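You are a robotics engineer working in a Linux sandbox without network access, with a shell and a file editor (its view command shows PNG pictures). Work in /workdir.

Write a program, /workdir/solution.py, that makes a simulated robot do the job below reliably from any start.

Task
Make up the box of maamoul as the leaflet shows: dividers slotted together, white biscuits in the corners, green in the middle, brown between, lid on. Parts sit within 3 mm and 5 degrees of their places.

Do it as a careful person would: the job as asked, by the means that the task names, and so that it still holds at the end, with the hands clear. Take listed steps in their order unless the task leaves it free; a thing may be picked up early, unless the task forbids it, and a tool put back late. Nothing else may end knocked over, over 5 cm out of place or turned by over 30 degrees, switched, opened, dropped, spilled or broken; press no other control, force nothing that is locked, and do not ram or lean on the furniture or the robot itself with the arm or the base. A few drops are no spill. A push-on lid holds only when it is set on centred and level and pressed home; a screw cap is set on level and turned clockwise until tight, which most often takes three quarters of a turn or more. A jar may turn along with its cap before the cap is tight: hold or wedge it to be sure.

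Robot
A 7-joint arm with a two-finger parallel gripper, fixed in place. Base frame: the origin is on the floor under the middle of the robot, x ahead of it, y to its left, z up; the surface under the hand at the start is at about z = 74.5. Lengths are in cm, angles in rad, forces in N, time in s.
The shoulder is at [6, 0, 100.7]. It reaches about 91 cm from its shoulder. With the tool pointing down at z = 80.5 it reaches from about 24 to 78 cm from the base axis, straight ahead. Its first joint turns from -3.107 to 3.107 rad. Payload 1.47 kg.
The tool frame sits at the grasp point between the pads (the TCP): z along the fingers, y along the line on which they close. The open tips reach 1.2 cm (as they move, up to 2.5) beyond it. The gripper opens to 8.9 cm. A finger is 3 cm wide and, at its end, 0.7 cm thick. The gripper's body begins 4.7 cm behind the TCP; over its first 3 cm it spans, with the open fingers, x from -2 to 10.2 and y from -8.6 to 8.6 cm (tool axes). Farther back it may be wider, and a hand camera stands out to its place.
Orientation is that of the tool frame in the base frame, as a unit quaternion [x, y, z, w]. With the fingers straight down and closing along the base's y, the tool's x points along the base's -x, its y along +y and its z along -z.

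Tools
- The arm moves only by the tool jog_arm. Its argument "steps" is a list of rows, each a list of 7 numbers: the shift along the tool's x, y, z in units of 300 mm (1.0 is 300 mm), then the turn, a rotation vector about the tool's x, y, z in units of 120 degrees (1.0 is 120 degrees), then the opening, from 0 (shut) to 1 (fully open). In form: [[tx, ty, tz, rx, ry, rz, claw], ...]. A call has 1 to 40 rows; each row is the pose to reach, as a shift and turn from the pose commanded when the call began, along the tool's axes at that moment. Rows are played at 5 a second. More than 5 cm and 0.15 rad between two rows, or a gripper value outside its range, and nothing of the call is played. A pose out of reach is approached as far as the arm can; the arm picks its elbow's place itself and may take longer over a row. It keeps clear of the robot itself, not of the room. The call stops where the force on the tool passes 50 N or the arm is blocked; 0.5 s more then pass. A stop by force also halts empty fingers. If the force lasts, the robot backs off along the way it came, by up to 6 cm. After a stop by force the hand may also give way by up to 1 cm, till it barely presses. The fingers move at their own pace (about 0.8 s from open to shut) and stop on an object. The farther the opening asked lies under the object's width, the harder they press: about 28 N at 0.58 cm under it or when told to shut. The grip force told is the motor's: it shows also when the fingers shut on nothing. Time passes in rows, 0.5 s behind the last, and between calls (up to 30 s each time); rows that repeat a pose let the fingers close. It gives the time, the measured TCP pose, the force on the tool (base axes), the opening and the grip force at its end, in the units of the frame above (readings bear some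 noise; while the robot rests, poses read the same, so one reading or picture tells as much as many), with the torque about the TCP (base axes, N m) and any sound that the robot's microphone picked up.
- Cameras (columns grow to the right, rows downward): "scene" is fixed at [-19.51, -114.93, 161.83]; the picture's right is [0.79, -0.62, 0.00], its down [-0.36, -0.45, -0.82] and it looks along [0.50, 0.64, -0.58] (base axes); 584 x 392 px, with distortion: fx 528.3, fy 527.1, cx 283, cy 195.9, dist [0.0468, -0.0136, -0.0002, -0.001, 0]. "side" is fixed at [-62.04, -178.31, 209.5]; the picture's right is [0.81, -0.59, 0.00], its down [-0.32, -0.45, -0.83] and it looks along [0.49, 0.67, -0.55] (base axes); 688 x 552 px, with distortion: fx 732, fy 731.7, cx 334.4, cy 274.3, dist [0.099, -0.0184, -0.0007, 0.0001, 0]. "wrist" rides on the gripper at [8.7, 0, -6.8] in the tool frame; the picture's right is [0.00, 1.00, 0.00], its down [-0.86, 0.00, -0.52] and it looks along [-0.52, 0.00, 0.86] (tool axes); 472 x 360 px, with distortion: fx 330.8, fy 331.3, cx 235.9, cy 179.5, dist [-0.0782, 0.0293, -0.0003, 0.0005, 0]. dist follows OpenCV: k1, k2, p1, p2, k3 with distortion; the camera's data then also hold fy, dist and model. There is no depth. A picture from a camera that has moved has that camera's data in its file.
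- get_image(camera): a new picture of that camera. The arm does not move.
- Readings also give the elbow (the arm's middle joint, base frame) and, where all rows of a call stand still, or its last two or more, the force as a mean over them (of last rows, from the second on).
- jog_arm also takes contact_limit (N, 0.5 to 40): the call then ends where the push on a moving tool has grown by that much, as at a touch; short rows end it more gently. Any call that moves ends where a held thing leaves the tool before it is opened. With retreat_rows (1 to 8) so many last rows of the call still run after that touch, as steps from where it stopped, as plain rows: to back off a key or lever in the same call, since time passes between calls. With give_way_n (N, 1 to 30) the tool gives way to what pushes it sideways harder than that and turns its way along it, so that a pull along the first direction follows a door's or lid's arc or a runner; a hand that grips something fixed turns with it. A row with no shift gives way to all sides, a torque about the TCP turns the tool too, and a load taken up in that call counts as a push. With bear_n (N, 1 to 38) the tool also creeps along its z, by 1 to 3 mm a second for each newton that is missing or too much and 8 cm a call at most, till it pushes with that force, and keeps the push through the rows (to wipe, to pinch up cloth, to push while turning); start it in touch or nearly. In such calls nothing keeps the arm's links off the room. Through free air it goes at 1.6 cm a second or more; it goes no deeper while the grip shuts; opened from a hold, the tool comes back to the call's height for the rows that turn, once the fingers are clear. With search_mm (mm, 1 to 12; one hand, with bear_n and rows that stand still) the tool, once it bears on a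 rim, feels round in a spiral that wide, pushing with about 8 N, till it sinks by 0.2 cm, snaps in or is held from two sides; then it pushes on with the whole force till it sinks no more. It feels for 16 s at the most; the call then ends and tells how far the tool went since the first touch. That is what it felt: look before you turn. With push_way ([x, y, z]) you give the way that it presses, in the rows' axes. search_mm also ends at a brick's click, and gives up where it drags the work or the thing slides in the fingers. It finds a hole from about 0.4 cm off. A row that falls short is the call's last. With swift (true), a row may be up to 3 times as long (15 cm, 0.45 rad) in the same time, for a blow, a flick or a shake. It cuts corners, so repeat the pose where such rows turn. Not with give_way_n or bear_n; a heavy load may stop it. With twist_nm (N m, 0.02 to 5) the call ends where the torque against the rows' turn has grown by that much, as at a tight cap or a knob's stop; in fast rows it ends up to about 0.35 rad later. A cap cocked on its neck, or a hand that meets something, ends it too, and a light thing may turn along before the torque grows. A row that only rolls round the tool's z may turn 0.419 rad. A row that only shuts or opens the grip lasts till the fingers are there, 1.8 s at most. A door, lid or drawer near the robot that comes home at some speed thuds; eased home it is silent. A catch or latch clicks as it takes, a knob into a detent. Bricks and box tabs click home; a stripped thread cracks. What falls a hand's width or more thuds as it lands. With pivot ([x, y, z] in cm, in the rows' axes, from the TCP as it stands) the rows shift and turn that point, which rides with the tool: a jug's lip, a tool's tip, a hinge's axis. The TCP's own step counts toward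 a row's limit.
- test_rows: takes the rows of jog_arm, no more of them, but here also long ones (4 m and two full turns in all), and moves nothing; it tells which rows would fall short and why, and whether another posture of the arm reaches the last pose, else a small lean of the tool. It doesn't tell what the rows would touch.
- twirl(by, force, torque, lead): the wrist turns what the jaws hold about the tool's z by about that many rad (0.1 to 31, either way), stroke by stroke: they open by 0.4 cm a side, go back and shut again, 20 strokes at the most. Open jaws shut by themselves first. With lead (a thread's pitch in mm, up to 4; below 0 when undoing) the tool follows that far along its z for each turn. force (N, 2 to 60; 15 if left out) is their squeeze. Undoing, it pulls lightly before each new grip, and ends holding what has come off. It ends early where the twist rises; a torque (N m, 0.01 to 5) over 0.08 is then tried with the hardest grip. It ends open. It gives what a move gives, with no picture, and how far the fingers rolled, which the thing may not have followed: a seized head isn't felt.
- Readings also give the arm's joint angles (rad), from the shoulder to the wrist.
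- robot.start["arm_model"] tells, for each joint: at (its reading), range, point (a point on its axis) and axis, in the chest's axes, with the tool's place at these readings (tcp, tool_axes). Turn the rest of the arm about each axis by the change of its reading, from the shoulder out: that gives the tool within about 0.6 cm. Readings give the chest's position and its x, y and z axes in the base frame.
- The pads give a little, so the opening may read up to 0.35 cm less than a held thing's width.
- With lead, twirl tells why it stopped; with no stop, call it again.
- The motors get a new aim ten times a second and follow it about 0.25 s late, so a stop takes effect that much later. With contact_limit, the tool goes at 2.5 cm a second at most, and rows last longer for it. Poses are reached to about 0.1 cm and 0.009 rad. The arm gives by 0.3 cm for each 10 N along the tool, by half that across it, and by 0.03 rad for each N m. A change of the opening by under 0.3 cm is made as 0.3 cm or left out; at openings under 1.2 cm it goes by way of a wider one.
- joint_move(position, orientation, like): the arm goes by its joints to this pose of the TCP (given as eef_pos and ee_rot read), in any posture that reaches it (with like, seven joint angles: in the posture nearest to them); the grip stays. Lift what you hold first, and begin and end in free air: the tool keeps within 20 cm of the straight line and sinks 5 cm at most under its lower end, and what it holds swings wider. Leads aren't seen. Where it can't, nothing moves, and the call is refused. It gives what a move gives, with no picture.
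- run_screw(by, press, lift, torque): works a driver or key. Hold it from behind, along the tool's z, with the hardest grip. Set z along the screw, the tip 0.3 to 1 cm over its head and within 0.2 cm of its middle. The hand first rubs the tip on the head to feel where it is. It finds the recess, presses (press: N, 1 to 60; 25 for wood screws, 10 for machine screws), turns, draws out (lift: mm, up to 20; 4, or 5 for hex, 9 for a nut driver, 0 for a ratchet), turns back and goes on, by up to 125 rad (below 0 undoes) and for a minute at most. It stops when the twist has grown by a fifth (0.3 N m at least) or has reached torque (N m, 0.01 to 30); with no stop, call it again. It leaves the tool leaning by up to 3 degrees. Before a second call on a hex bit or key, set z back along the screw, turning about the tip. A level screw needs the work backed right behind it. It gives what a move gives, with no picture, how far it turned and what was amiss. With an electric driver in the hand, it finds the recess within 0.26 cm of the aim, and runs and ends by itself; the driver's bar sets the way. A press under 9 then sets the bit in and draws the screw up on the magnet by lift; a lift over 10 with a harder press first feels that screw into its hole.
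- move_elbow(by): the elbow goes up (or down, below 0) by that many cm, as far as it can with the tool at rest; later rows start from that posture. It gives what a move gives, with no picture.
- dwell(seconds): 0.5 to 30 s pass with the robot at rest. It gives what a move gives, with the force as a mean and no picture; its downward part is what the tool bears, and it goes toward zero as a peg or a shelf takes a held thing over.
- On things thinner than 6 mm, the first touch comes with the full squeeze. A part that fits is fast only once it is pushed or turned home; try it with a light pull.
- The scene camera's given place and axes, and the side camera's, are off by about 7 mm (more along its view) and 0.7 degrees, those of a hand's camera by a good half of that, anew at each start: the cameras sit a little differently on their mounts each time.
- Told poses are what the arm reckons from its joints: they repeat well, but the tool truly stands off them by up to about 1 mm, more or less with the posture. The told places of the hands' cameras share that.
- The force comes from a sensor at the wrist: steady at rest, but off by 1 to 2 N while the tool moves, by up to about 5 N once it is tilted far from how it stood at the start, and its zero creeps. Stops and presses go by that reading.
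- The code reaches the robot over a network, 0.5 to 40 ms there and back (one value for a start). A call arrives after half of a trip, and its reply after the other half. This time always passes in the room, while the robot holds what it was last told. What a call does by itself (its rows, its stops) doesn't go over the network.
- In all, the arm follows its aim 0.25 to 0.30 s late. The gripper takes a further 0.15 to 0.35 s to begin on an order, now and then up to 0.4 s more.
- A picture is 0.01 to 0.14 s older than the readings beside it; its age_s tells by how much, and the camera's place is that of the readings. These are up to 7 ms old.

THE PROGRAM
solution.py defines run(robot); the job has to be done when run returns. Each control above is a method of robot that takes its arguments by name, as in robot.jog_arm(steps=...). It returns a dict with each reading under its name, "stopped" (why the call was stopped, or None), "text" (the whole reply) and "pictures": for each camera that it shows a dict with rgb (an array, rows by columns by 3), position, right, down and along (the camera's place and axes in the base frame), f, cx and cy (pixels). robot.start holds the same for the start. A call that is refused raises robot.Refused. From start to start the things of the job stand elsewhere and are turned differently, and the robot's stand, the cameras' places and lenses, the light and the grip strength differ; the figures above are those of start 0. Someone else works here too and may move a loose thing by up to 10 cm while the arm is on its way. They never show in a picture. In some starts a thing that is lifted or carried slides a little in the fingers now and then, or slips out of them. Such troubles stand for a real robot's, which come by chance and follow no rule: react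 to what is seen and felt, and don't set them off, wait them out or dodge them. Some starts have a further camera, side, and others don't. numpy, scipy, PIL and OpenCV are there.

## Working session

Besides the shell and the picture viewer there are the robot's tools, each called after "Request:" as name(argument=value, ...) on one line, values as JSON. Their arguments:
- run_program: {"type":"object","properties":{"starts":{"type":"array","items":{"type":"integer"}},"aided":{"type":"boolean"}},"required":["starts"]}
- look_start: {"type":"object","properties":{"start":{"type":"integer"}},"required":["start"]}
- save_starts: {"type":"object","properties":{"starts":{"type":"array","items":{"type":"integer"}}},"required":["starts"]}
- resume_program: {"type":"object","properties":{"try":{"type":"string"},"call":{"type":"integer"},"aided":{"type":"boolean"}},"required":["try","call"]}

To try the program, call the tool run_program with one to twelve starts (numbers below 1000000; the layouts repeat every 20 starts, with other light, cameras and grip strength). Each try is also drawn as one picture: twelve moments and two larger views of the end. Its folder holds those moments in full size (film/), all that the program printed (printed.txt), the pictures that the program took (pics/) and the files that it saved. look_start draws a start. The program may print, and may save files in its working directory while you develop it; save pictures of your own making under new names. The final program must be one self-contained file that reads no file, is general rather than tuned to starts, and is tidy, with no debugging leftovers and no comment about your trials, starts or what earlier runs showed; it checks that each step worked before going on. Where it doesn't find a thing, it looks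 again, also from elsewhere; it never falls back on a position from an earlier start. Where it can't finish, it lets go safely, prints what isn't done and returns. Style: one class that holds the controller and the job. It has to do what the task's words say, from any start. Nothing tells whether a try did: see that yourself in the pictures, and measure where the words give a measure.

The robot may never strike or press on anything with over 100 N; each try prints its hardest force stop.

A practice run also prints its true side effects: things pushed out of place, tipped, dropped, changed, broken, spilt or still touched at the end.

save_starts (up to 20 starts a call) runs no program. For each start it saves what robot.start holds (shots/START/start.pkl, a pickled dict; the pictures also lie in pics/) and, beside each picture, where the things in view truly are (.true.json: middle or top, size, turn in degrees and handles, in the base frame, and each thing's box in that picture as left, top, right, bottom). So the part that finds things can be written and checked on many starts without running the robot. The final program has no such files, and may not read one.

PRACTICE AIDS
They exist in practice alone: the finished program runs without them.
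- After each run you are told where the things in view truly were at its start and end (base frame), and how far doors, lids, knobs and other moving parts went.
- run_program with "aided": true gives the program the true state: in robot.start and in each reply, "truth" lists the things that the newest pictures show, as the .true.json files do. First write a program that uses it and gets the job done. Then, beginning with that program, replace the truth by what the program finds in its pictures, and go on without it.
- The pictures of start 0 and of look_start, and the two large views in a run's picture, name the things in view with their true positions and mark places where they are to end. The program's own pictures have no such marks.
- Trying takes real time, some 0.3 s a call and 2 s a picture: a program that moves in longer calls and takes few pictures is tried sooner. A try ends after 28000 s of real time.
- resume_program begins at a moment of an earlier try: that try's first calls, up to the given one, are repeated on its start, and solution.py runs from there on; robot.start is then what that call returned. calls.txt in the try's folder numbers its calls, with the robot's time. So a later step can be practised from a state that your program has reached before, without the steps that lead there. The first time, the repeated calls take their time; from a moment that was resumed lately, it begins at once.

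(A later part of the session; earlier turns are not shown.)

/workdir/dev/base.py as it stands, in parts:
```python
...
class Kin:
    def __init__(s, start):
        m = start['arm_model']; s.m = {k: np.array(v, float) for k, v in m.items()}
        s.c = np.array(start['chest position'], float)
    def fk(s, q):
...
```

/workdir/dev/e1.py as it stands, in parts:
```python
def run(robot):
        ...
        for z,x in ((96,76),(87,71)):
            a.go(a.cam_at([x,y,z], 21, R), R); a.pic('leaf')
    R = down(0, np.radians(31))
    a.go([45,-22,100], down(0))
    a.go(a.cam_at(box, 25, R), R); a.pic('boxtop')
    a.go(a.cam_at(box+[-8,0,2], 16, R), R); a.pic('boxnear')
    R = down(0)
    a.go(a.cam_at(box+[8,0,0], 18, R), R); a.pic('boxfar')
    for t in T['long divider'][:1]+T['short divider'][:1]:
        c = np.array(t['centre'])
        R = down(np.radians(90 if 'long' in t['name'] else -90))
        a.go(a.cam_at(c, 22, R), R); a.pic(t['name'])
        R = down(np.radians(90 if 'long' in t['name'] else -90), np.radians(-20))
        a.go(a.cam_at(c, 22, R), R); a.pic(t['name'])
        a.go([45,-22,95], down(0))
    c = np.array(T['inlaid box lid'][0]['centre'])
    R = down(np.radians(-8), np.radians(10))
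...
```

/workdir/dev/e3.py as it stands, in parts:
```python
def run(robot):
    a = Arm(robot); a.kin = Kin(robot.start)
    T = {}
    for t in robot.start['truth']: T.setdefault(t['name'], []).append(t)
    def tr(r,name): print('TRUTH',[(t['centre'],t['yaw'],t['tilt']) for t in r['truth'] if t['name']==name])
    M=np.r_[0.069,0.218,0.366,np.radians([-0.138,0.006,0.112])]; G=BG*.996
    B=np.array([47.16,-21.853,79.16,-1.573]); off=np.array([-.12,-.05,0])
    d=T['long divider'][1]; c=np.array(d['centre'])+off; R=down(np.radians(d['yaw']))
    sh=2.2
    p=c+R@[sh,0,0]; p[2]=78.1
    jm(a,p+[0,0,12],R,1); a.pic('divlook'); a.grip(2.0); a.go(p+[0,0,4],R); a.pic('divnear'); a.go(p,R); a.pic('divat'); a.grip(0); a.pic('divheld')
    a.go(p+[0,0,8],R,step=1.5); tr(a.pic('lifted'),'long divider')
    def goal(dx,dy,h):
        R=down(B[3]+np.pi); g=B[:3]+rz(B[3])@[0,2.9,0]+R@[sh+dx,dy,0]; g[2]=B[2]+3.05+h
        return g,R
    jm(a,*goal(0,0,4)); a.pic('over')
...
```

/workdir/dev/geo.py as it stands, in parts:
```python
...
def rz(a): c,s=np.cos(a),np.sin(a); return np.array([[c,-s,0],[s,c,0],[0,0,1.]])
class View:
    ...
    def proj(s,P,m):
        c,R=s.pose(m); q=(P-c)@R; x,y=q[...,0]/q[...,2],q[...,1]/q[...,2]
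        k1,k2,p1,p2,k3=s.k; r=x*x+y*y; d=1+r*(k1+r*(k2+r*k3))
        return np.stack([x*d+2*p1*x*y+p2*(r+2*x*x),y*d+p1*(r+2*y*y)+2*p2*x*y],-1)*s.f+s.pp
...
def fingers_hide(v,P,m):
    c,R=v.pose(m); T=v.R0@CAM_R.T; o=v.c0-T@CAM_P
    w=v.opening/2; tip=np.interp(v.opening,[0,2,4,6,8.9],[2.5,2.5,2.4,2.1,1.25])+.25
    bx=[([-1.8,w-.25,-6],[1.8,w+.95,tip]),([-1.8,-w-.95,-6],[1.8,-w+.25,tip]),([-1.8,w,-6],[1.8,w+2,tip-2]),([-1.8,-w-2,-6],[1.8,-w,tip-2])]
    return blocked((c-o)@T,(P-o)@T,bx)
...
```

```bash
cd /workdir
cat > /tmp/d.py <<'E'
import sys,json; sys.path.insert(0,'dev')
from geo import *
Z=np.zeros(6); D={}
for s in range(40):
    d=pickle.load(open(f'shots/{s}/start.pkl','rb')); v=View(d['pictures']['wrist'])
    T=json.load(open(f'shots/{s}/pics/000_wrist.true.json'))['things']; C={}
    def add(k,P):
        P=np.array(P); uv=v.proj(P,Z); q=(P-v.c0)@v.R0; ok=(uv>4).all(1)&(uv<[467,355]).all(1)&~fingers_hide(v,P,Z)&(np.abs(q[:,:2]).max(1)<q[:,2])
        u=uv[ok].round().astype(int); C.setdefault(k,[]).extend(v.img[u[:,1],u[:,0]])
    g=np.array([[x,y,0] for x in np.linspace(-1,1,9) for y in np.linspace(-1,1,9)])
    for t in T:
        c=np.array(t['centre']); n=t['name']; R=rz(np.radians(t.get('yaw',0)))
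        if n.endswith('maamoul'): add(n[:4],c+g*.8); add('paper',c+g*.2+rz(ty)@[3.2,0,-1.2]*[-1,-1,1])
        if n=='inlaid box': add('box',c+g@R.T*5+[0,0,-1.7]); add('table',c+(g*[8,1.5,0]+[0,-14,-2.3])@R.T); box=(c,R)
        if 'divider' in n and 'tray' not in n:
            if 'long' in n: ty=np.radians(t['yaw'])
            add('tray',c+(g*[.6,1.5,0]+[-11.8,0,-1.3])@R.T); add('div',c+(g*[8,.6,0]+[0,0,1.3])@R.T)
    o={}
    for k,x in C.items():
        x=np.array(x)
        if len(x)<40: continue
        if k=='div': x=x[np.argsort(-x.sum(1))[:len(x)//6]]
        m=np.median(x,0)+1; o[k]=np.array([np.log(m[0]/m[1]),np.log(m[2]/m[1]),np.log(m[1])])
    for k in o:
        D.setdefault(k,[]).append(o[k])
        if 'tray' in o: D.setdefault(k+'-tray',[]).append(o[k]-o['tray'])
        if 'table' in o: D.setdefault(k+'-table',[]).append(o[k]-o['table'])
    if s<20:
        sv=View(d['pictures']['side']); c,R=box; out=[]
        for vv in (v,):
          for x in (-8,0,8):
            ys=np.arange(9.5,30,.1); P=c+np.c_[ys*0+x,ys,ys*0-2.3]@R.T; uv=vv.proj(P,Z); ok=(uv>1).all(1)&(uv<[470,358]).all(1); u=uv[ok].round().astype(int); col=vv.img[u[:,1],u[:,0]]
            w=(col.min(1)>90)&(col.min(1)/(col.max(1)+1)>.72); out.append(round(float(ys[ok][w][0]-9.3),1) if w.any() else None)
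        print(s,out,end='; ')
print()
for k in sorted(D): x=np.array(D[k]); print(k.ljust(12),len(x),np.median(x,0).round(2),x.min(0).round(2),x.max(0).round(2))
E
python3 /tmp/d.py
```

```text
0 [10.2, 9.9, 9.2]; 1 [None, None, None]; 2 [13.2, 12.5, 12.1]; 3 [11.4, 14.9, None]; 4 [15.8, 9.8, 8.9]; 5 [None, None, None]; 6 [None, 9.2, None]; 7 [5.6, 6.2, 6.8]; 8 [9.8, 10.2, 10.4]; 9 [11.3, 10.0, None]; 10 [12.7, 13.0, 13.2]; 11 [None, 8.1, 13.1]; 12 [None, None, None]; 13 [6.4, 5.0, 3.7]; 14 [17.5, 9.0, 8.1]; 15 [9.3, 7.2, 4.9]; 16 [None, 7.7, 14.8]; 17 [8.6, 8.4, 8.3]; 18 [11.7, 10.5, 9.3]; 19 [8.4, 7.8, 7.3]; 
box          32 [ 0.4  -0.34  4.01] [ 0.26 -0.53  3.56] [ 0.51 -0.19  4.3 ]
box-table    20 [ 0.11 -0.01 -0.55] [ 0.05 -0.06 -0.62] [ 0.16  0.08 -0.4 ]
box-tray     24 [ 0.42 -0.34 -0.53] [ 0.36 -0.4  -0.83] [ 0.47 -0.25 -0.25]
date         27 [ 0.44 -0.55  4.38] [ 0.38 -0.62  4.05] [ 0.5  -0.44  4.62]
date-table   13 [ 0.16 -0.22 -0.16] [ 0.12 -0.28 -0.34] [ 0.22 -0.17  0.08]
date-tray    23 [ 0.48 -0.53 -0.06] [ 0.46 -0.57 -0.29] [ 0.49 -0.51  0.04]
div          39 [ 0.13 -0.28  5.1 ] [ 0.01 -0.38  4.56] [ 0.19 -0.2   5.47]
div-table    23 [-0.15  0.06  0.62] [-0.29 -0.06 -0.06] [-0.09  0.16  0.81]
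div-tray     31 [ 0.17 -0.27  0.62] [ 0.03 -0.34  0.1 ] [ 0.22 -0.21  0.76]
paper        31 [ 0.17 -0.29  4.83] [ 0.09 -0.35  4.63] [ 0.25 -0.19  5.12]
paper-table  17 [-0.12  0.04  0.32] [-0.15 -0.03  0.03] [-0.07  0.11  0.59]
paper-tray   26 [ 0.2  -0.28  0.4 ] [ 0.16 -0.31  0.16] [ 0.23 -0.23  0.5 ]
pist         29 [-0.14 -0.77  4.96] [-0.23 -0.83  4.66] [-0.08 -0.68  5.14]
pist-table   15 [-0.42 -0.45  0.39] [-0.47 -0.54  0.12] [-0.35 -0.39  0.66]
pist-tray    24 [-0.11 -0.77  0.51] [-0.15 -0.8   0.16] [-0.08 -0.7   0.62]
table        23 [ 0.3  -0.35  4.5 ] [ 0.24 -0.44  4.06] [ 0.38 -0.22  4.8 ]
table-table  23 [0. 0. 0.] [0. 0. 0.] [0. 0. 0.]
table-tray   19 [ 0.33 -0.33 -0.04] [ 0.25 -0.39 -0.24] [ 0.36 -0.26  0.22]
tray         32 [-0.03 -0.01  4.47] [-0.2  -0.08  4.22] [0.04 0.07 4.91]
tray-table   19 [-0.33  0.33  0.04] [-0.36  0.26 -0.22] [-0.25  0.39  0.24]
tray-tray    32 [0. 0. 0.] [0. 0. 0.] [0. 0. 0.]
waln         23 [ 0.04 -0.1   5.21] [-0.02 -0.15  4.94] [ 0.09 -0.01  5.45]
waln-table   10 [-0.24  0.22  0.73] [-0.27  0.16  0.48] [-0.18  0.26  0.97]
waln-tray    20 [ 0.08 -0.09  0.78] [ 0.07 -0.11  0.61] [ 0.09 -0.07  0.93]
```

```bash
cd /workdir && mkdir -p src && cat > src/vision.py <<'E'
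"""Makes up the box of maamoul: long dividers, short dividers, biscuits, lid.

Lengths are in cm, angles in rad, forces in N, and poses are 4 x 4 matrices in
the base frame.  Things are found by matching their known edges to pictures.
"""
from types import SimpleNamespace

import cv2
import numpy as np
from numpy.linalg import inv, norm
from scipy import fft
from scipy.spatial.transform import Rotation

# The box, about the middle of its rim: half sizes and the grooves' places.
BOX_OUTER, BOX_GROOVED, BOX_INNER = (10.2, 9.3), (9.8, 8.9), (9.4, 8.5)
BOX_HEIGHT, BOX_DEPTH = 4.6, 4.0
GROOVE, GROOVE_WIDTH = (3.2, 2.9), 0.49
DIVIDER_HEIGHT, DIVIDER_THICKNESS = 2.6, 0.4
TRAY_HALF, TRAY_FLOOR, TRAY_RIM = (15.5, 14.5), 0.5, 1.3
LID_HEIGHT, LID_LIP, KNOB_WIDTH, KNOB_HEIGHT = 1.2, 0.6, 2.4, 2.1
BISCUIT_RADIUS = 1.95
UP = np.array([0.0, 0.0, 1.0])


# ---------------------------------------------------------------- geometry

def step(x=0.0, y=0.0, z=0.0, rx=0.0, ry=0.0, rz=0.0):
    """The pose with this shift and this rotation vector."""
    pose = np.eye(4)
    pose[:3, :3] = cv2.Rodrigues(np.array([rx, ry, rz], float))[0]
    pose[:3, 3] = x, y, z
    return pose


def raised(pose, by):
    return step(z=by) @ pose


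def apply(pose, points):
    return np.asarray(points, float) @ pose[:3, :3].T + pose[:3, 3]


def yaw_of(pose):
    return np.arctan2(-pose[0, 1], pose[1, 1])


def turn_of(pose):
    return Rotation.from_matrix(pose[:3, :3]).as_rotvec()


def tilt_of(pose):
    return np.arccos(min(1.0, abs(pose[2, 2])))


def apart(a, b):
    """The level distance between two poses."""
    return norm(a[:2, 3] - b[:2, 3])


def wrap(angle, period=2 * np.pi):
    return (angle + period / 2) % period - period / 2


def unit(vectors):
    return vectors / np.maximum(norm(vectors, axis=-1, keepdims=True), 1e-9)


def hidden(eye, points, blocks):
    """Which points lie behind one of the blocks (pairs of corners)."""
    if not len(blocks):
        return np.zeros(len(points), bool)
    corners = np.sort(np.array(blocks, float), axis=1) + [[0.02], [-0.02]]
    t = (corners[:, :, None] - points) / (eye - points + 1e-9)
    enter, leave = t.min(1).max(2), t.max(1).min(2)
    return ((leave > np.maximum(enter, 0)) & (enter < 1)).any(0)


# ------------------------------------------------------------------ shapes

def edge_shape(lines, blocks=(), **more):
    """A shape of lines (start, end, samples, sign) and of opaque blocks.

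    Sign 1 says that, seen from above, the brighter side is left of the line;
    sign 0 leaves it open.
    """
    points, along, signs = [], [], []
    for start, end, count, sign in lines:
        span = np.subtract(end, start)
        points += [start + span * (i + 0.5) / count for i in range(count)]
        along += [unit(span)] * count
        signs += [sign] * count
    return SimpleNamespace(points=np.array(points), along=np.array(along),
                           signs=np.array(signs), blocks=list(blocks),
                           round=False, **more)


def polygon(corners, count, sign=0):
    return [(a, b, count, sign) for a, b in zip(corners, corners[1:] + corners[:1])]


def rectangle(x, y, z, count, sign=0):
    return polygon([(x, y, z), (-x, y, z), (-x, -y, z), (x, -y, z)], count, sign)


def box_shape():
    lines = (rectangle(*BOX_OUTER, 0, 26) + rectangle(*BOX_INNER, 0, 30)
             + rectangle(*BOX_INNER, -BOX_DEPTH, 16))
    blocks = []
    for axis, side in ((0, 1), (0, -1), (1, 1), (1, -1)):
        def at(out, across, z):
            return (side * out, across, z) if axis == 0 else (across, side * out, z)

        inner, back, outer = BOX_INNER[axis], BOX_GROOVED[axis], BOX_OUTER[axis]
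        middles, end = (-GROOVE[1 - axis], GROOVE[1 - axis]), BOX_OUTER[1 - axis]
        cheeks = [m + s * GROOVE_WIDTH / 2 for m in middles for s in (-1, 1)]
        lines += [(at(back, m - 0.1, 0), at(back, m + 0.1, 0), 2, 0) for m in middles]
        lines += [(at(inner, c, 0), at(inner, c, -3.4), 8, 0) for c in cheeks]
        lines += [(at(inner + 0.1, c, 0), at(back - 0.1, c, 0), 2, 0) for c in cheeks]
        blocks.append((at(back, -end, 0), at(outer, end, -BOX_HEIGHT)))
        stops = [-end] + cheeks + [end]
        blocks += [(at(inner, a, 0), at(outer, b, -BOX_HEIGHT))
                   for a, b in zip(stops[::2], stops[1::2])]
    return edge_shape(lines, blocks, name="box", stands=BOX_HEIGHT)


def divider_shape(name, length, slot, slots_up):
    """A divider about the middle of its top edge, with x along it."""
    end, t, h = length / 2, DIVIDER_THICKNESS / 2, DIVIDER_HEIGHT
    whole = [(-end + 0.2, end - 0.2)]
    pieces = [(-end + 0.2, -slot - 0.4), (-slot + 0.4, slot - 0.4), (slot + 0.4, end - 0.2)]
    tops, feet = (pieces, whole) if slots_up else (whole, pieces)
    slot_z = (-0.2, -1.2) if slots_up else (-1.4, -2.4)
    lines = []
    for s in (1, -1):
        lines += [((s * b, s * t, 0), (s * a, s * t, 0), round(2.5 * (b - a)), 1)
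                  for a, b in tops]
        lines += [((a, s * t, -h), (b, s * t, -h), round(b - a), 0) for a, b in feet]
        lines.append(((s * end, -s * 0.1, -0.15), (s * end, s * 0.1, -0.15), 4, 1))
        for y in (t, -t):
            lines.append(((s * end, y, -0.3), (s * end, y, 0.3 - h), 5, 0))
            lines += [((s * x, y, slot_z[0]), (s * x, y, slot_z[1]), 2, 0)
                      for x in (slot - 0.23, slot + 0.23)]
    blocks = [((-end, -t, -0.15), (end, t, -h)), ((0.2 - end, -t, 0), (end - 0.2, t, -h))]
    return edge_shape(lines, blocks, name=name, stands=h, end=end, slot=slot,
                      slots_up=slots_up, tint=(0.18, -0.33))


def lid_shape():
    """The lid's inlay of stars and lines, about the middle of its top."""
    lines = []
    for x, y in ((9.33, 8.38), (8.70, 7.75)):
        lines += rectangle(x + 0.1, y + 0.1, 0, 16, 1) + rectangle(x - 0.1, y - 0.1, 0, 16, -1)
    tips = np.tile([1.48, 0.87], 8) * np.exp(1j * np.pi / 8 * np.arange(16))
    for i, j in np.ndindex(5, 5):
        star = tips + 3.3 * (i - 2) + 2.95j * (j - 2)
        if (i, j) != (2, 2):
            lines += polygon([(p.real, p.imag, 0) for p in star], 1, 1)
    r = KNOB_WIDTH / 2
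    blocks = [((-r, -r, 0), (r, r, KNOB_HEIGHT)),
              ((*BOX_OUTER, 0), (-BOX_OUTER[0], -BOX_OUTER[1], LID_LIP - LID_HEIGHT))]
    return edge_shape(lines, blocks, name="lid", stands=LID_HEIGHT)


def biscuit_shape(name, profile, **more):
    """A body of revolution (height, radius), about the middle of its foot."""
    circle = np.exp(2j * np.pi * np.arange(48) / 48)
    cloud = np.array([(r * c.real, r * c.imag, z) for z, r in profile for c in circle])
    height = profile[-1][0]
    return SimpleNamespace(name=name, round=True, cloud=cloud, height=height, stands=0.0,
                           blocks=[((-1.8, -1.8, 0), (1.8, 1.8, height - 0.3))], **more)


def outline(shape, eye):
    """Edge points, their directions and signs, for an eye in the shape's axes."""
    if not shape.round:
        return shape.points, shape.along, shape.signs
    sight = unit(shape.cloud.mean(0) - eye)
    a = unit(np.cross(sight, [1.0, 0.01, 0.0]))
    angles = 2 * np.pi * np.arange(56)[:, None] / 56
    outward = np.cos(angles) * a + np.sin(angles) * np.cross(sight, a)
    rays = shape.cloud - eye
    rim = (outward @ (rays / (rays @ sight)[:, None]).T).argmax(1)
    return shape.cloud[rim], np.cross(outward, sight), np.zeros(len(rim))


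BOX = box_shape()
TRAY = edge_shape(rectangle(*TRAY_HALF, 0, 40), name="tray", stands=TRAY_RIM - 0.3)
LONG = divider_shape("long divider", 19.5, GROOVE[0], slots_up=True)
SHORT = divider_shape("short divider", 17.7, GROOVE[1], slots_up=False)
LID = lid_shape()
WHITE = biscuit_shape("white biscuit", [(0, 1.85), (0.4, 1.95), (0.9, 1.87), (1.4, 1.7),
                                        (1.9, 1.3), (2.3, 0.8), (2.6, 0.2)], tint=(0.08, -0.09))
BROWN = biscuit_shape("brown biscuit", [(0, 1.87), (0.4, 1.95), (1.2, 1.92), (1.6, 1.7),
                                        (1.9, 1.15), (2.0, 0.4)], tint=(0.48, -0.53))
GREEN = biscuit_shape("green biscuit", [(0, 1.87), (0.4, 1.97), (1.0, 1.9), (1.5, 1.6),
                                        (1.9, 1.1), (2.2, 0.3)], tint=(-0.11, -0.77))


# ---------------------------------------------------------------- pictures

def make_view(picture):
    """A picture with its camera; screens lists (pose, blocks) that hide things."""
    u, _, vt = np.linalg.svd(np.array([picture[k] for k in ("right", "down", "along")]).T)
    camera = step(*picture["position"])
    camera[:3, :3] = u @ vt
    return SimpleNamespace(rgb=np.float32(picture["rgb"]), camera=camera, screens=[],
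                           focal=np.array([picture["f"], picture.get("fy", picture["f"])]),
                           centre=np.array([picture["cx"], picture["cy"]]),
                           dist=picture.get("dist", np.zeros(5)))


def project(view, points, camera=None):
    seen = apply(inv(view.camera if camera is None else camera), points)
    flat = np.clip(seen[..., :2] / np.maximum(seen[..., 2:], 1e-3), -1.2, 1.2)
    x, y = flat[..., 0], flat[..., 1]
    k1, k2, p1, p2, k3 = view.dist
    r2 = x * x + y * y
    bulge = 1 + r2 * (k1 + r2 * (k2 + r2 * k3)) + 2 * (p1 * y + p2 * x)
    return np.stack([x * bulge + p2 * r2, y * bulge + p1 * r2], -1) * view.focal + view.centre


def in_sight(view, points, margin=3):
    pixels = project(view, points)
    size = np.array(view.rgb.shape[1::-1])
    seen = ((pixels > margin) & (pixels < size - 1 - margin)).all(1)
    for pose, blocks in view.screens:
        back = inv(pose)
        seen[seen] = ~hidden(apply(back, view.camera[:3, 3]), apply(back, points[seen]), blocks)
    return seen


def colours(view, pixels):
    grid = np.float32(pixels).reshape(len(pixels), -1, 2)
    found = cv2.remap(view.rgb, grid, None, cv2.INTER_CUBIC, borderMode=cv2.BORDER_REPLICATE)
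    return np.maximum(found, 0).reshape(pixels.shape[:-1] + (3,))


def tint_of(rgb):
    """Red and blue against green, as logarithms: a colour without its brightness."""
    return np.log((rgb[..., ::2] + 1) / (rgb[..., 1:2] + 1))


def visible_edges(view, shape, pose, margin=3):
    """The shape's edge points in sight, with their pixels, normals and signs."""
    eye = apply(inv(pose), view.camera[:3, 3])
    points, along, signs = outline(shape, eye)
    pixels = project(view, apply(pose, points))
    tangents = project(view, apply(pose, points + 0.1 * along)) - pixels
    keep = in_sight(view, apply(pose, points), margin)
    keep &= norm(np.cross(along, unit(points - eye)), axis=1) > 0.2
    if not shape.round:
        keep &= ~hidden(eye, points, shape.blocks)
    normals = unit(tangents)[:, ::-1] * [1, -1]
    return points[keep], pixels[keep], normals[keep], signs[keep]


def nearest_edges(view, pixels, normals, signs, reach):
    """The offset along each normal to the best edge there, and its strength."""
    offsets = np.arange(-reach - 1, reach + 1.1, 0.5)
    sideways = (normals[:, ::-1] * [1, -1])[:, None, None] * np.arange(-1.5, 2)[:, None]
    grid = (pixels[:, None] + normals[:, None] * offsets[:, None])[:, :, None] + sideways
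    profile = colours(view, grid).mean(2)
    change = profile[:, 2:] - profile[:, :-2]
    strength = norm(change, axis=2) * (change.sum(2) * signs[:, None] >= 0)
    before, here, after = strength[:, :-2], strength[:, 1:-1], strength[:, 2:]
    offsets = offsets[2:-2]
    peaks = here * (here > before) * (here >= after)
    best = np.arange(len(pixels)), (peaks * np.exp(-0.5 * (offsets / reach) ** 2)).argmax(1)
    bend = np.minimum(before[best] - 2 * here[best] + after[best], -1e-6)
    return offsets[best[1]] + np.clip(0.25 * (before[best] - after[best]) / bend, -1, 1), peaks[best]


def fit(views, shape, pose, play, reaches=(6, 4, 2, 2), mount_play=(0,) * 6):
    """Lays a shape's edges on those of the pictures.

    Play says how far the pose may be off along and about its own axes, and
    mount_play the same for the camera.  Gives the pose and the camera's correction.
    """
    play = np.r_[play, mount_play]
    free = np.flatnonzero(play)
    change = np.zeros(12)
    for reach in reaches:
        matches = []
        for view in views:
            shifted = SimpleNamespace(**{**vars(view), "camera": view.camera @ step(*change[6:])})
            points, pixels, normals, signs = visible_edges(shifted, shape, pose @ step(*change[:6]))
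            if len(points):
                offsets, strength = nearest_edges(view, pixels, normals, signs, reach)
                matches.append((view, points, pixels + normals * offsets[:, None], normals,
                                np.clip((strength - 2) / 12, 0, 1)))
        if not matches:
            break

        def errors(trial):
            thing, mount = pose @ step(*trial[:6]), step(*trial[6:])
            return np.concatenate([((project(v, apply(thing, p), v.camera @ mount) - e) * n).sum(1)
                                   for v, p, e, n, _ in matches])

        trust = np.concatenate([match[4] for match in matches])
        error = errors(change)
        slope = np.array([errors(change + 1e-5 * e) - error for e in np.eye(12)[free]]).T / 1e-5
        stiffness, move = 1 / play[free] ** 2, np.zeros(len(free))
        for scale in reach * np.array([1, 0.6, 0.4, 0.3, 0.2, 0.2]):
            scale = max(scale, 1.2) if shape.round else scale
            weighted = slope.T * trust / (1 + ((error + slope @ move) / scale) ** 2)
            move = -np.linalg.solve(weighted @ slope + np.diag(stiffness),
                                    weighted @ error + stiffness * change[free])
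        change[free] += move
    return pose @ step(*change[:6]), step(*change[6:])


def agreement(view, shape, pose, least=20):
    """How well a picture's edges follow the shape's: about 0 by chance, 1 at best."""
    _, pixels, normals, signs = visible_edges(view, shape, pose)
    if not len(pixels):
        return 0.0
    across, along = (colours(view, pixels + 0.8 * way) - colours(view, pixels - 0.8 * way)
                     for way in (normals, normals[:, ::-1] * [1, -1]))
    a, b = (across ** 2).sum(1), (along ** 2).sum(1)
    match = (a - b) / (a + b + 40)
    match = np.where(across.sum(1) * signs < 0, -abs(match), match)
    return match.sum() / max(len(match), least)


def from_above(view, centre, span, cell):
    """The picture laid on a level square: colours, what is in sight, and the points."""
    ticks = (np.arange(fft.next_fast_len(round(span / cell))) * cell) - span / 2
    points = centre + np.stack([*np.meshgrid(ticks, ticks, indexing="ij"),
                                np.zeros((len(ticks),) * 2)], -1)
    seen = in_sight(view, points.reshape(-1, 3)).reshape(points.shape[:2])
    return colours(view, project(view, points)), seen, points


def guesses(view, shape, centre, span, count, cell=0.2):
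    """The likeliest level poses of a shape within a square, at its centre's height."""
    if shape.round:
        facing = np.exp(2j * np.pi * np.arange(64) / 64)
        spots, signs, yaws, lift = BISCUIT_RADIUS * facing, 0, [0.0], 0.9
    else:
        top = abs(shape.points[:, 2]) < 0.2
        spots, facing = shape.points[top] @ [1, 1j, 0], shape.along[top] @ [1j, -1, 0]
        signs, yaws, lift = shape.signs[top], np.radians(np.arange(0, 180, 10 * cell)), 0.0
    rgb, seen, points = from_above(view, centre + lift * UP, span, cell)
    dx, dy = np.gradient(cv2.GaussianBlur(np.log(rgb + 20), (0, 0), 0.8), axis=(0, 1))
    slopes = (dx + 1j * dy) * seen[..., None]
    if np.any(signs):
        power, field = 1, slopes.sum(2) / (abs(slopes.sum(2)) + 0.2)
    else:
        power, field, signs = 2, (slopes ** 2).sum(2) / ((abs(slopes) ** 2).sum(2) + 0.003), 1
    spectrum = fft.fft2(np.complex64(field))
    best, best_yaw = np.full(seen.shape, -np.inf), np.zeros(seen.shape)
    for yaw in yaws:
        turned = np.round(spots * np.exp(1j * yaw) / cell)
        stencil = np.zeros(seen.shape, np.complex64)
        np.add.at(stencil, (turned.real.astype(int), turned.imag.astype(int)),
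                  signs * (facing * np.exp(1j * yaw)) ** power)
        score = fft.ifft2(spectrum * fft.fft2(stencil).conj()).real
        best_yaw[score > best] = yaw
        best = np.maximum(best, score)
    peaks = np.flatnonzero(best >= cv2.dilate(best, np.ones((5, 5))))
    peaks = peaks[np.argsort(-best.flat[peaks])[:count]]
    return [step(*points.reshape(-1, 3)[i] - lift * UP, rz=best_yaw.flat[i]) for i in peaks]
E
cat > /tmp/d.py <<'E'
import sys,json,pickle,time; sys.path.insert(0,'src')
from vision import *
np.set_printoptions(suppress=True,precision=2,linewidth=200)
for s in range(40):
    d=pickle.load(open(f'shots/{s}/start.pkl','rb')); v=make_view(d['pictures']['scene'])
    T={t['name']:t for t in json.load(open(f'shots/{s}/pics/000_scene.true.json'))['things']}
    t0=time.time(); out=f'{s:2d}'
    for sh,n,z in ((BOX,'inlaid box',79.1),(LID,'inlaid box lid',76.2),(TRAY,None,75.5)):
        G=guesses(v,sh,np.array([50,5,z]),170,8,.4)
        F=[fit([v],sh,g,(1,1,.5,0,0,.1),(3,2,2))[0] for g in G]; A=np.array([agreement(v,sh,f,200 if n else 160) for f in F])
        if n: ok=np.array([norm(f[:2,3]-T[n]['centre'][:2])<5 for f in F])
        else: ok=np.array([min(norm(f[:2,3]-T[n]['centre'][:2]) for n in('long divider','short divider'))<15 for f in F])
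        out+=f' | {sh.name} '+''.join('X' if o else '.' for o in ok)+' good %.2f bad %.2f'%(A[ok].max() if ok.any() else 0,A[~ok].max() if (~ok).any() else 0)
    print(out,'%.1fs'%(time.time()-t0))
E
python3 /tmp/d.py
```

```text
 0 | box .XX..XX. good 0.44 bad 0.39 | lid XX.XXXXX good 0.60 bad 0.35 | tray X..XXXX. good 0.90 bad 0.71 0.7s
 1 | box .XX..... good 0.41 bad 0.45 | lid XXXXX..X good 0.85 bad 0.25 | tray XXX.X.XX good 0.85 bad 0.57 0.6s
 2 | box .X...XX. good 0.49 bad 0.42 | lid XXXXX.X. good 0.92 bad 0.34 | tray XXXX...X good 0.82 bad 0.64 0.6s
 3 | box .XXX.... good 0.47 bad 0.41 | lid X.X...XX good 0.46 bad 0.08 | tray XXXXXX.X good 0.93 bad 0.68 0.6s
 4 | box .XX.XX.. good 0.47 bad 0.43 | lid XXXXXXXX good 0.60 bad 0.00 | tray X.....X. good 0.89 bad 0.74 0.6s
 5 | box .XX..... good 0.41 bad 0.48 | lid XXXXX... good 0.62 bad 0.17 | tray XX...XX. good 0.85 bad 0.71 0.6s
 6 | box .XXX.... good 0.46 bad 0.45 | lid XXXXX.X. good 0.93 bad 0.36 | tray .X..X..X good 0.77 bad 0.72 0.6s
 7 | box .X.XX.X. good 0.72 bad 0.44 | lid XX..X..X good 0.73 bad 0.06 | tray XX..X... good 0.91 bad 0.71 0.6s
 8 | box .X...XX. good 0.44 bad 0.45 | lid XXXXXX.. good 0.77 bad 0.25 | tray XXX...XX good 0.85 bad 0.67 0.6s
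 9 | box .XX..X.. good 0.42 bad 0.46 | lid XXXXXX.. good 0.93 bad 0.37 | tray XX....XX good 0.87 bad 0.69 0.6s
10 | box .XXX..X. good 0.43 bad 0.39 | lid XXXXX.XX good 0.94 bad 0.37 | tray XXX.XXX. good 0.85 bad 0.58 0.6s
11 | box .XX..... good 0.41 bad 0.45 | lid XXXXXX.. good 0.82 bad 0.19 | tray XXX....X good 0.89 bad 0.64 0.6s
12 | box .X...... good 0.62 bad 0.48 | lid XXXXX..X good 0.92 bad 0.32 | tray XXXXX... good 0.87 bad 0.59 0.6s
13 | box .X.X.X.. good 0.46 bad 0.53 | lid XXXXXX.X good 0.63 bad 0.05 | tray XXX...X. good 0.86 bad 0.65 0.6s
14 | box .X...... good 0.49 bad 0.43 | lid XXXXX... good 0.76 bad 0.21 | tray XX....XX good 0.89 bad 0.61 0.6s
15 | box .XX.X... good 0.37 bad 0.55 | lid XXXXX..X good 0.75 bad 0.26 | tray XX.X..X. good 0.90 bad 0.64 0.6s
16 | box X..XXXX. good 0.42 bad 0.43 | lid XXXXXXXX good 0.97 bad 0.00 | tray XX....X. good 0.81 bad 0.72 0.6s
17 | box .X..XX.. good 0.49 bad 0.40 | lid XXXXX... good 0.92 bad 0.33 | tray XX..XXXX good 0.81 bad 0.66 0.6s
18 | box .X...... good 0.55 bad 0.48 | lid XXXXX.XX good 0.89 bad 0.32 | tray XX.X.... good 0.86 bad 0.70 0.6s
19 | box X....X.. good 0.45 bad 0.39 | lid XXXX...X good 0.93 bad 0.46 | tray XX..XX.X good 0.70 bad 0.58 0.6s
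20 | box .X....X. good 0.46 bad 0.39 | lid XXX.XX.. good 0.47 bad 0.29 | tray XXXX..X. good 0.91 bad 0.63 0.6s
21 | box X.X.X... good 0.63 bad 0.34 | lid XX.XX.X. good 0.70 bad 0.16 | tray XXXXXX.. good 0.89 bad 0.55 0.6s
22 | box .XX..X.. good 0.40 bad 0.48 | lid XXXXX... good 0.84 bad 0.25 | tray XX...XX. good 0.85 bad 0.64 0.6s
23 | box .XX..... good 0.45 bad 0.38 | lid XXXXX..X good 0.86 bad 0.20 | tray XX.X..X. good 0.78 bad 0.57 0.6s
24 | box .XXX.... good 0.47 bad 0.39 | lid XXXXX.X. good 0.13 bad -0.16 | tray XX....X. good 0.84 bad 0.64 0.6s
25 | box .X.X.X.. good 0.39 bad 0.42 | lid XXXXXX.. good 0.72 bad 0.31 | tray XXXXXX.X good 0.90 bad 0.65 0.6s
26 | box .XX..... good 0.39 bad 0.40 | lid XXXXX..X good 0.85 bad 0.25 | tray XX..XXXX good 0.80 bad 0.65 0.6s
27 | box X..X.... good 0.44 bad 0.36 | lid XXXXXX.X good 0.91 bad 0.36 | tray XX.X.XX. good 0.73 bad 0.68 0.6s
28 | box .XX..X.. good 0.56 bad 0.49 | lid XXXXXX.. good 0.47 bad -0.01 | tray XXX..... good 0.87 bad 0.74 0.6s
29 | box .XX..... good 0.68 bad 0.39 | lid XX...... good 0.72 bad 0.12 | tray XXXXX.X. good 0.92 bad 0.62 0.6s
30 | box .X...... good 0.39 bad 0.45 | lid XXXXX... good 0.73 bad 0.27 | tray XXXXX.XX good 0.89 bad 0.63 0.6s
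31 | box X..X...X good 0.45 bad 0.34 | lid XXXXX.X. good 0.86 bad 0.30 | tray XXX.XXX. good 0.84 bad 0.57 0.6s
32 | box .XXX.... good 0.40 bad 0.45 | lid XXXXX.X. good 0.92 bad 0.30 | tray XX.X..XX good 0.77 bad 0.58 0.6s
33 | box .X.X.... good 0.47 bad 0.47 | lid XXXXX..X good 0.92 bad 0.37 | tray XXX.X... good 0.79 bad 0.67 0.6s
34 | box .XX.X... good 0.46 bad 0.47 | lid XXXXX.XX good 0.81 bad 0.18 | tray XX..XX.. good 0.86 bad 0.64 0.6s
35 | box .XX.X... good 0.68 bad 0.47 | lid X.XXX... good 0.70 bad 0.08 | tray XX...... good 0.95 bad 0.71 0.6s
36 | box .X...XX. good 0.45 bad 0.51 | lid XXXXXXX. good 0.89 bad 0.30 | tray XX.XXXX. good 0.81 bad 0.62 0.6s
37 | box .XX..XX. good 0.50 bad 0.38 | lid XXXXXX.X good 0.61 bad 0.12 | tray XXXX.... good 0.90 bad 0.61 0.6s
38 | box .X.X..X. good 0.45 bad 0.41 | lid XXXXXX.X good 0.91 bad 0.22 | tray X.X.X..X good 0.82 bad 0.65 0.6s
39 | box .XX..X.. good 0.54 bad 0.47 | lid XXXXXXX. good 0.93 bad 0.34 | tray XX....XX good 0.82 bad 0.71 0.6s
```

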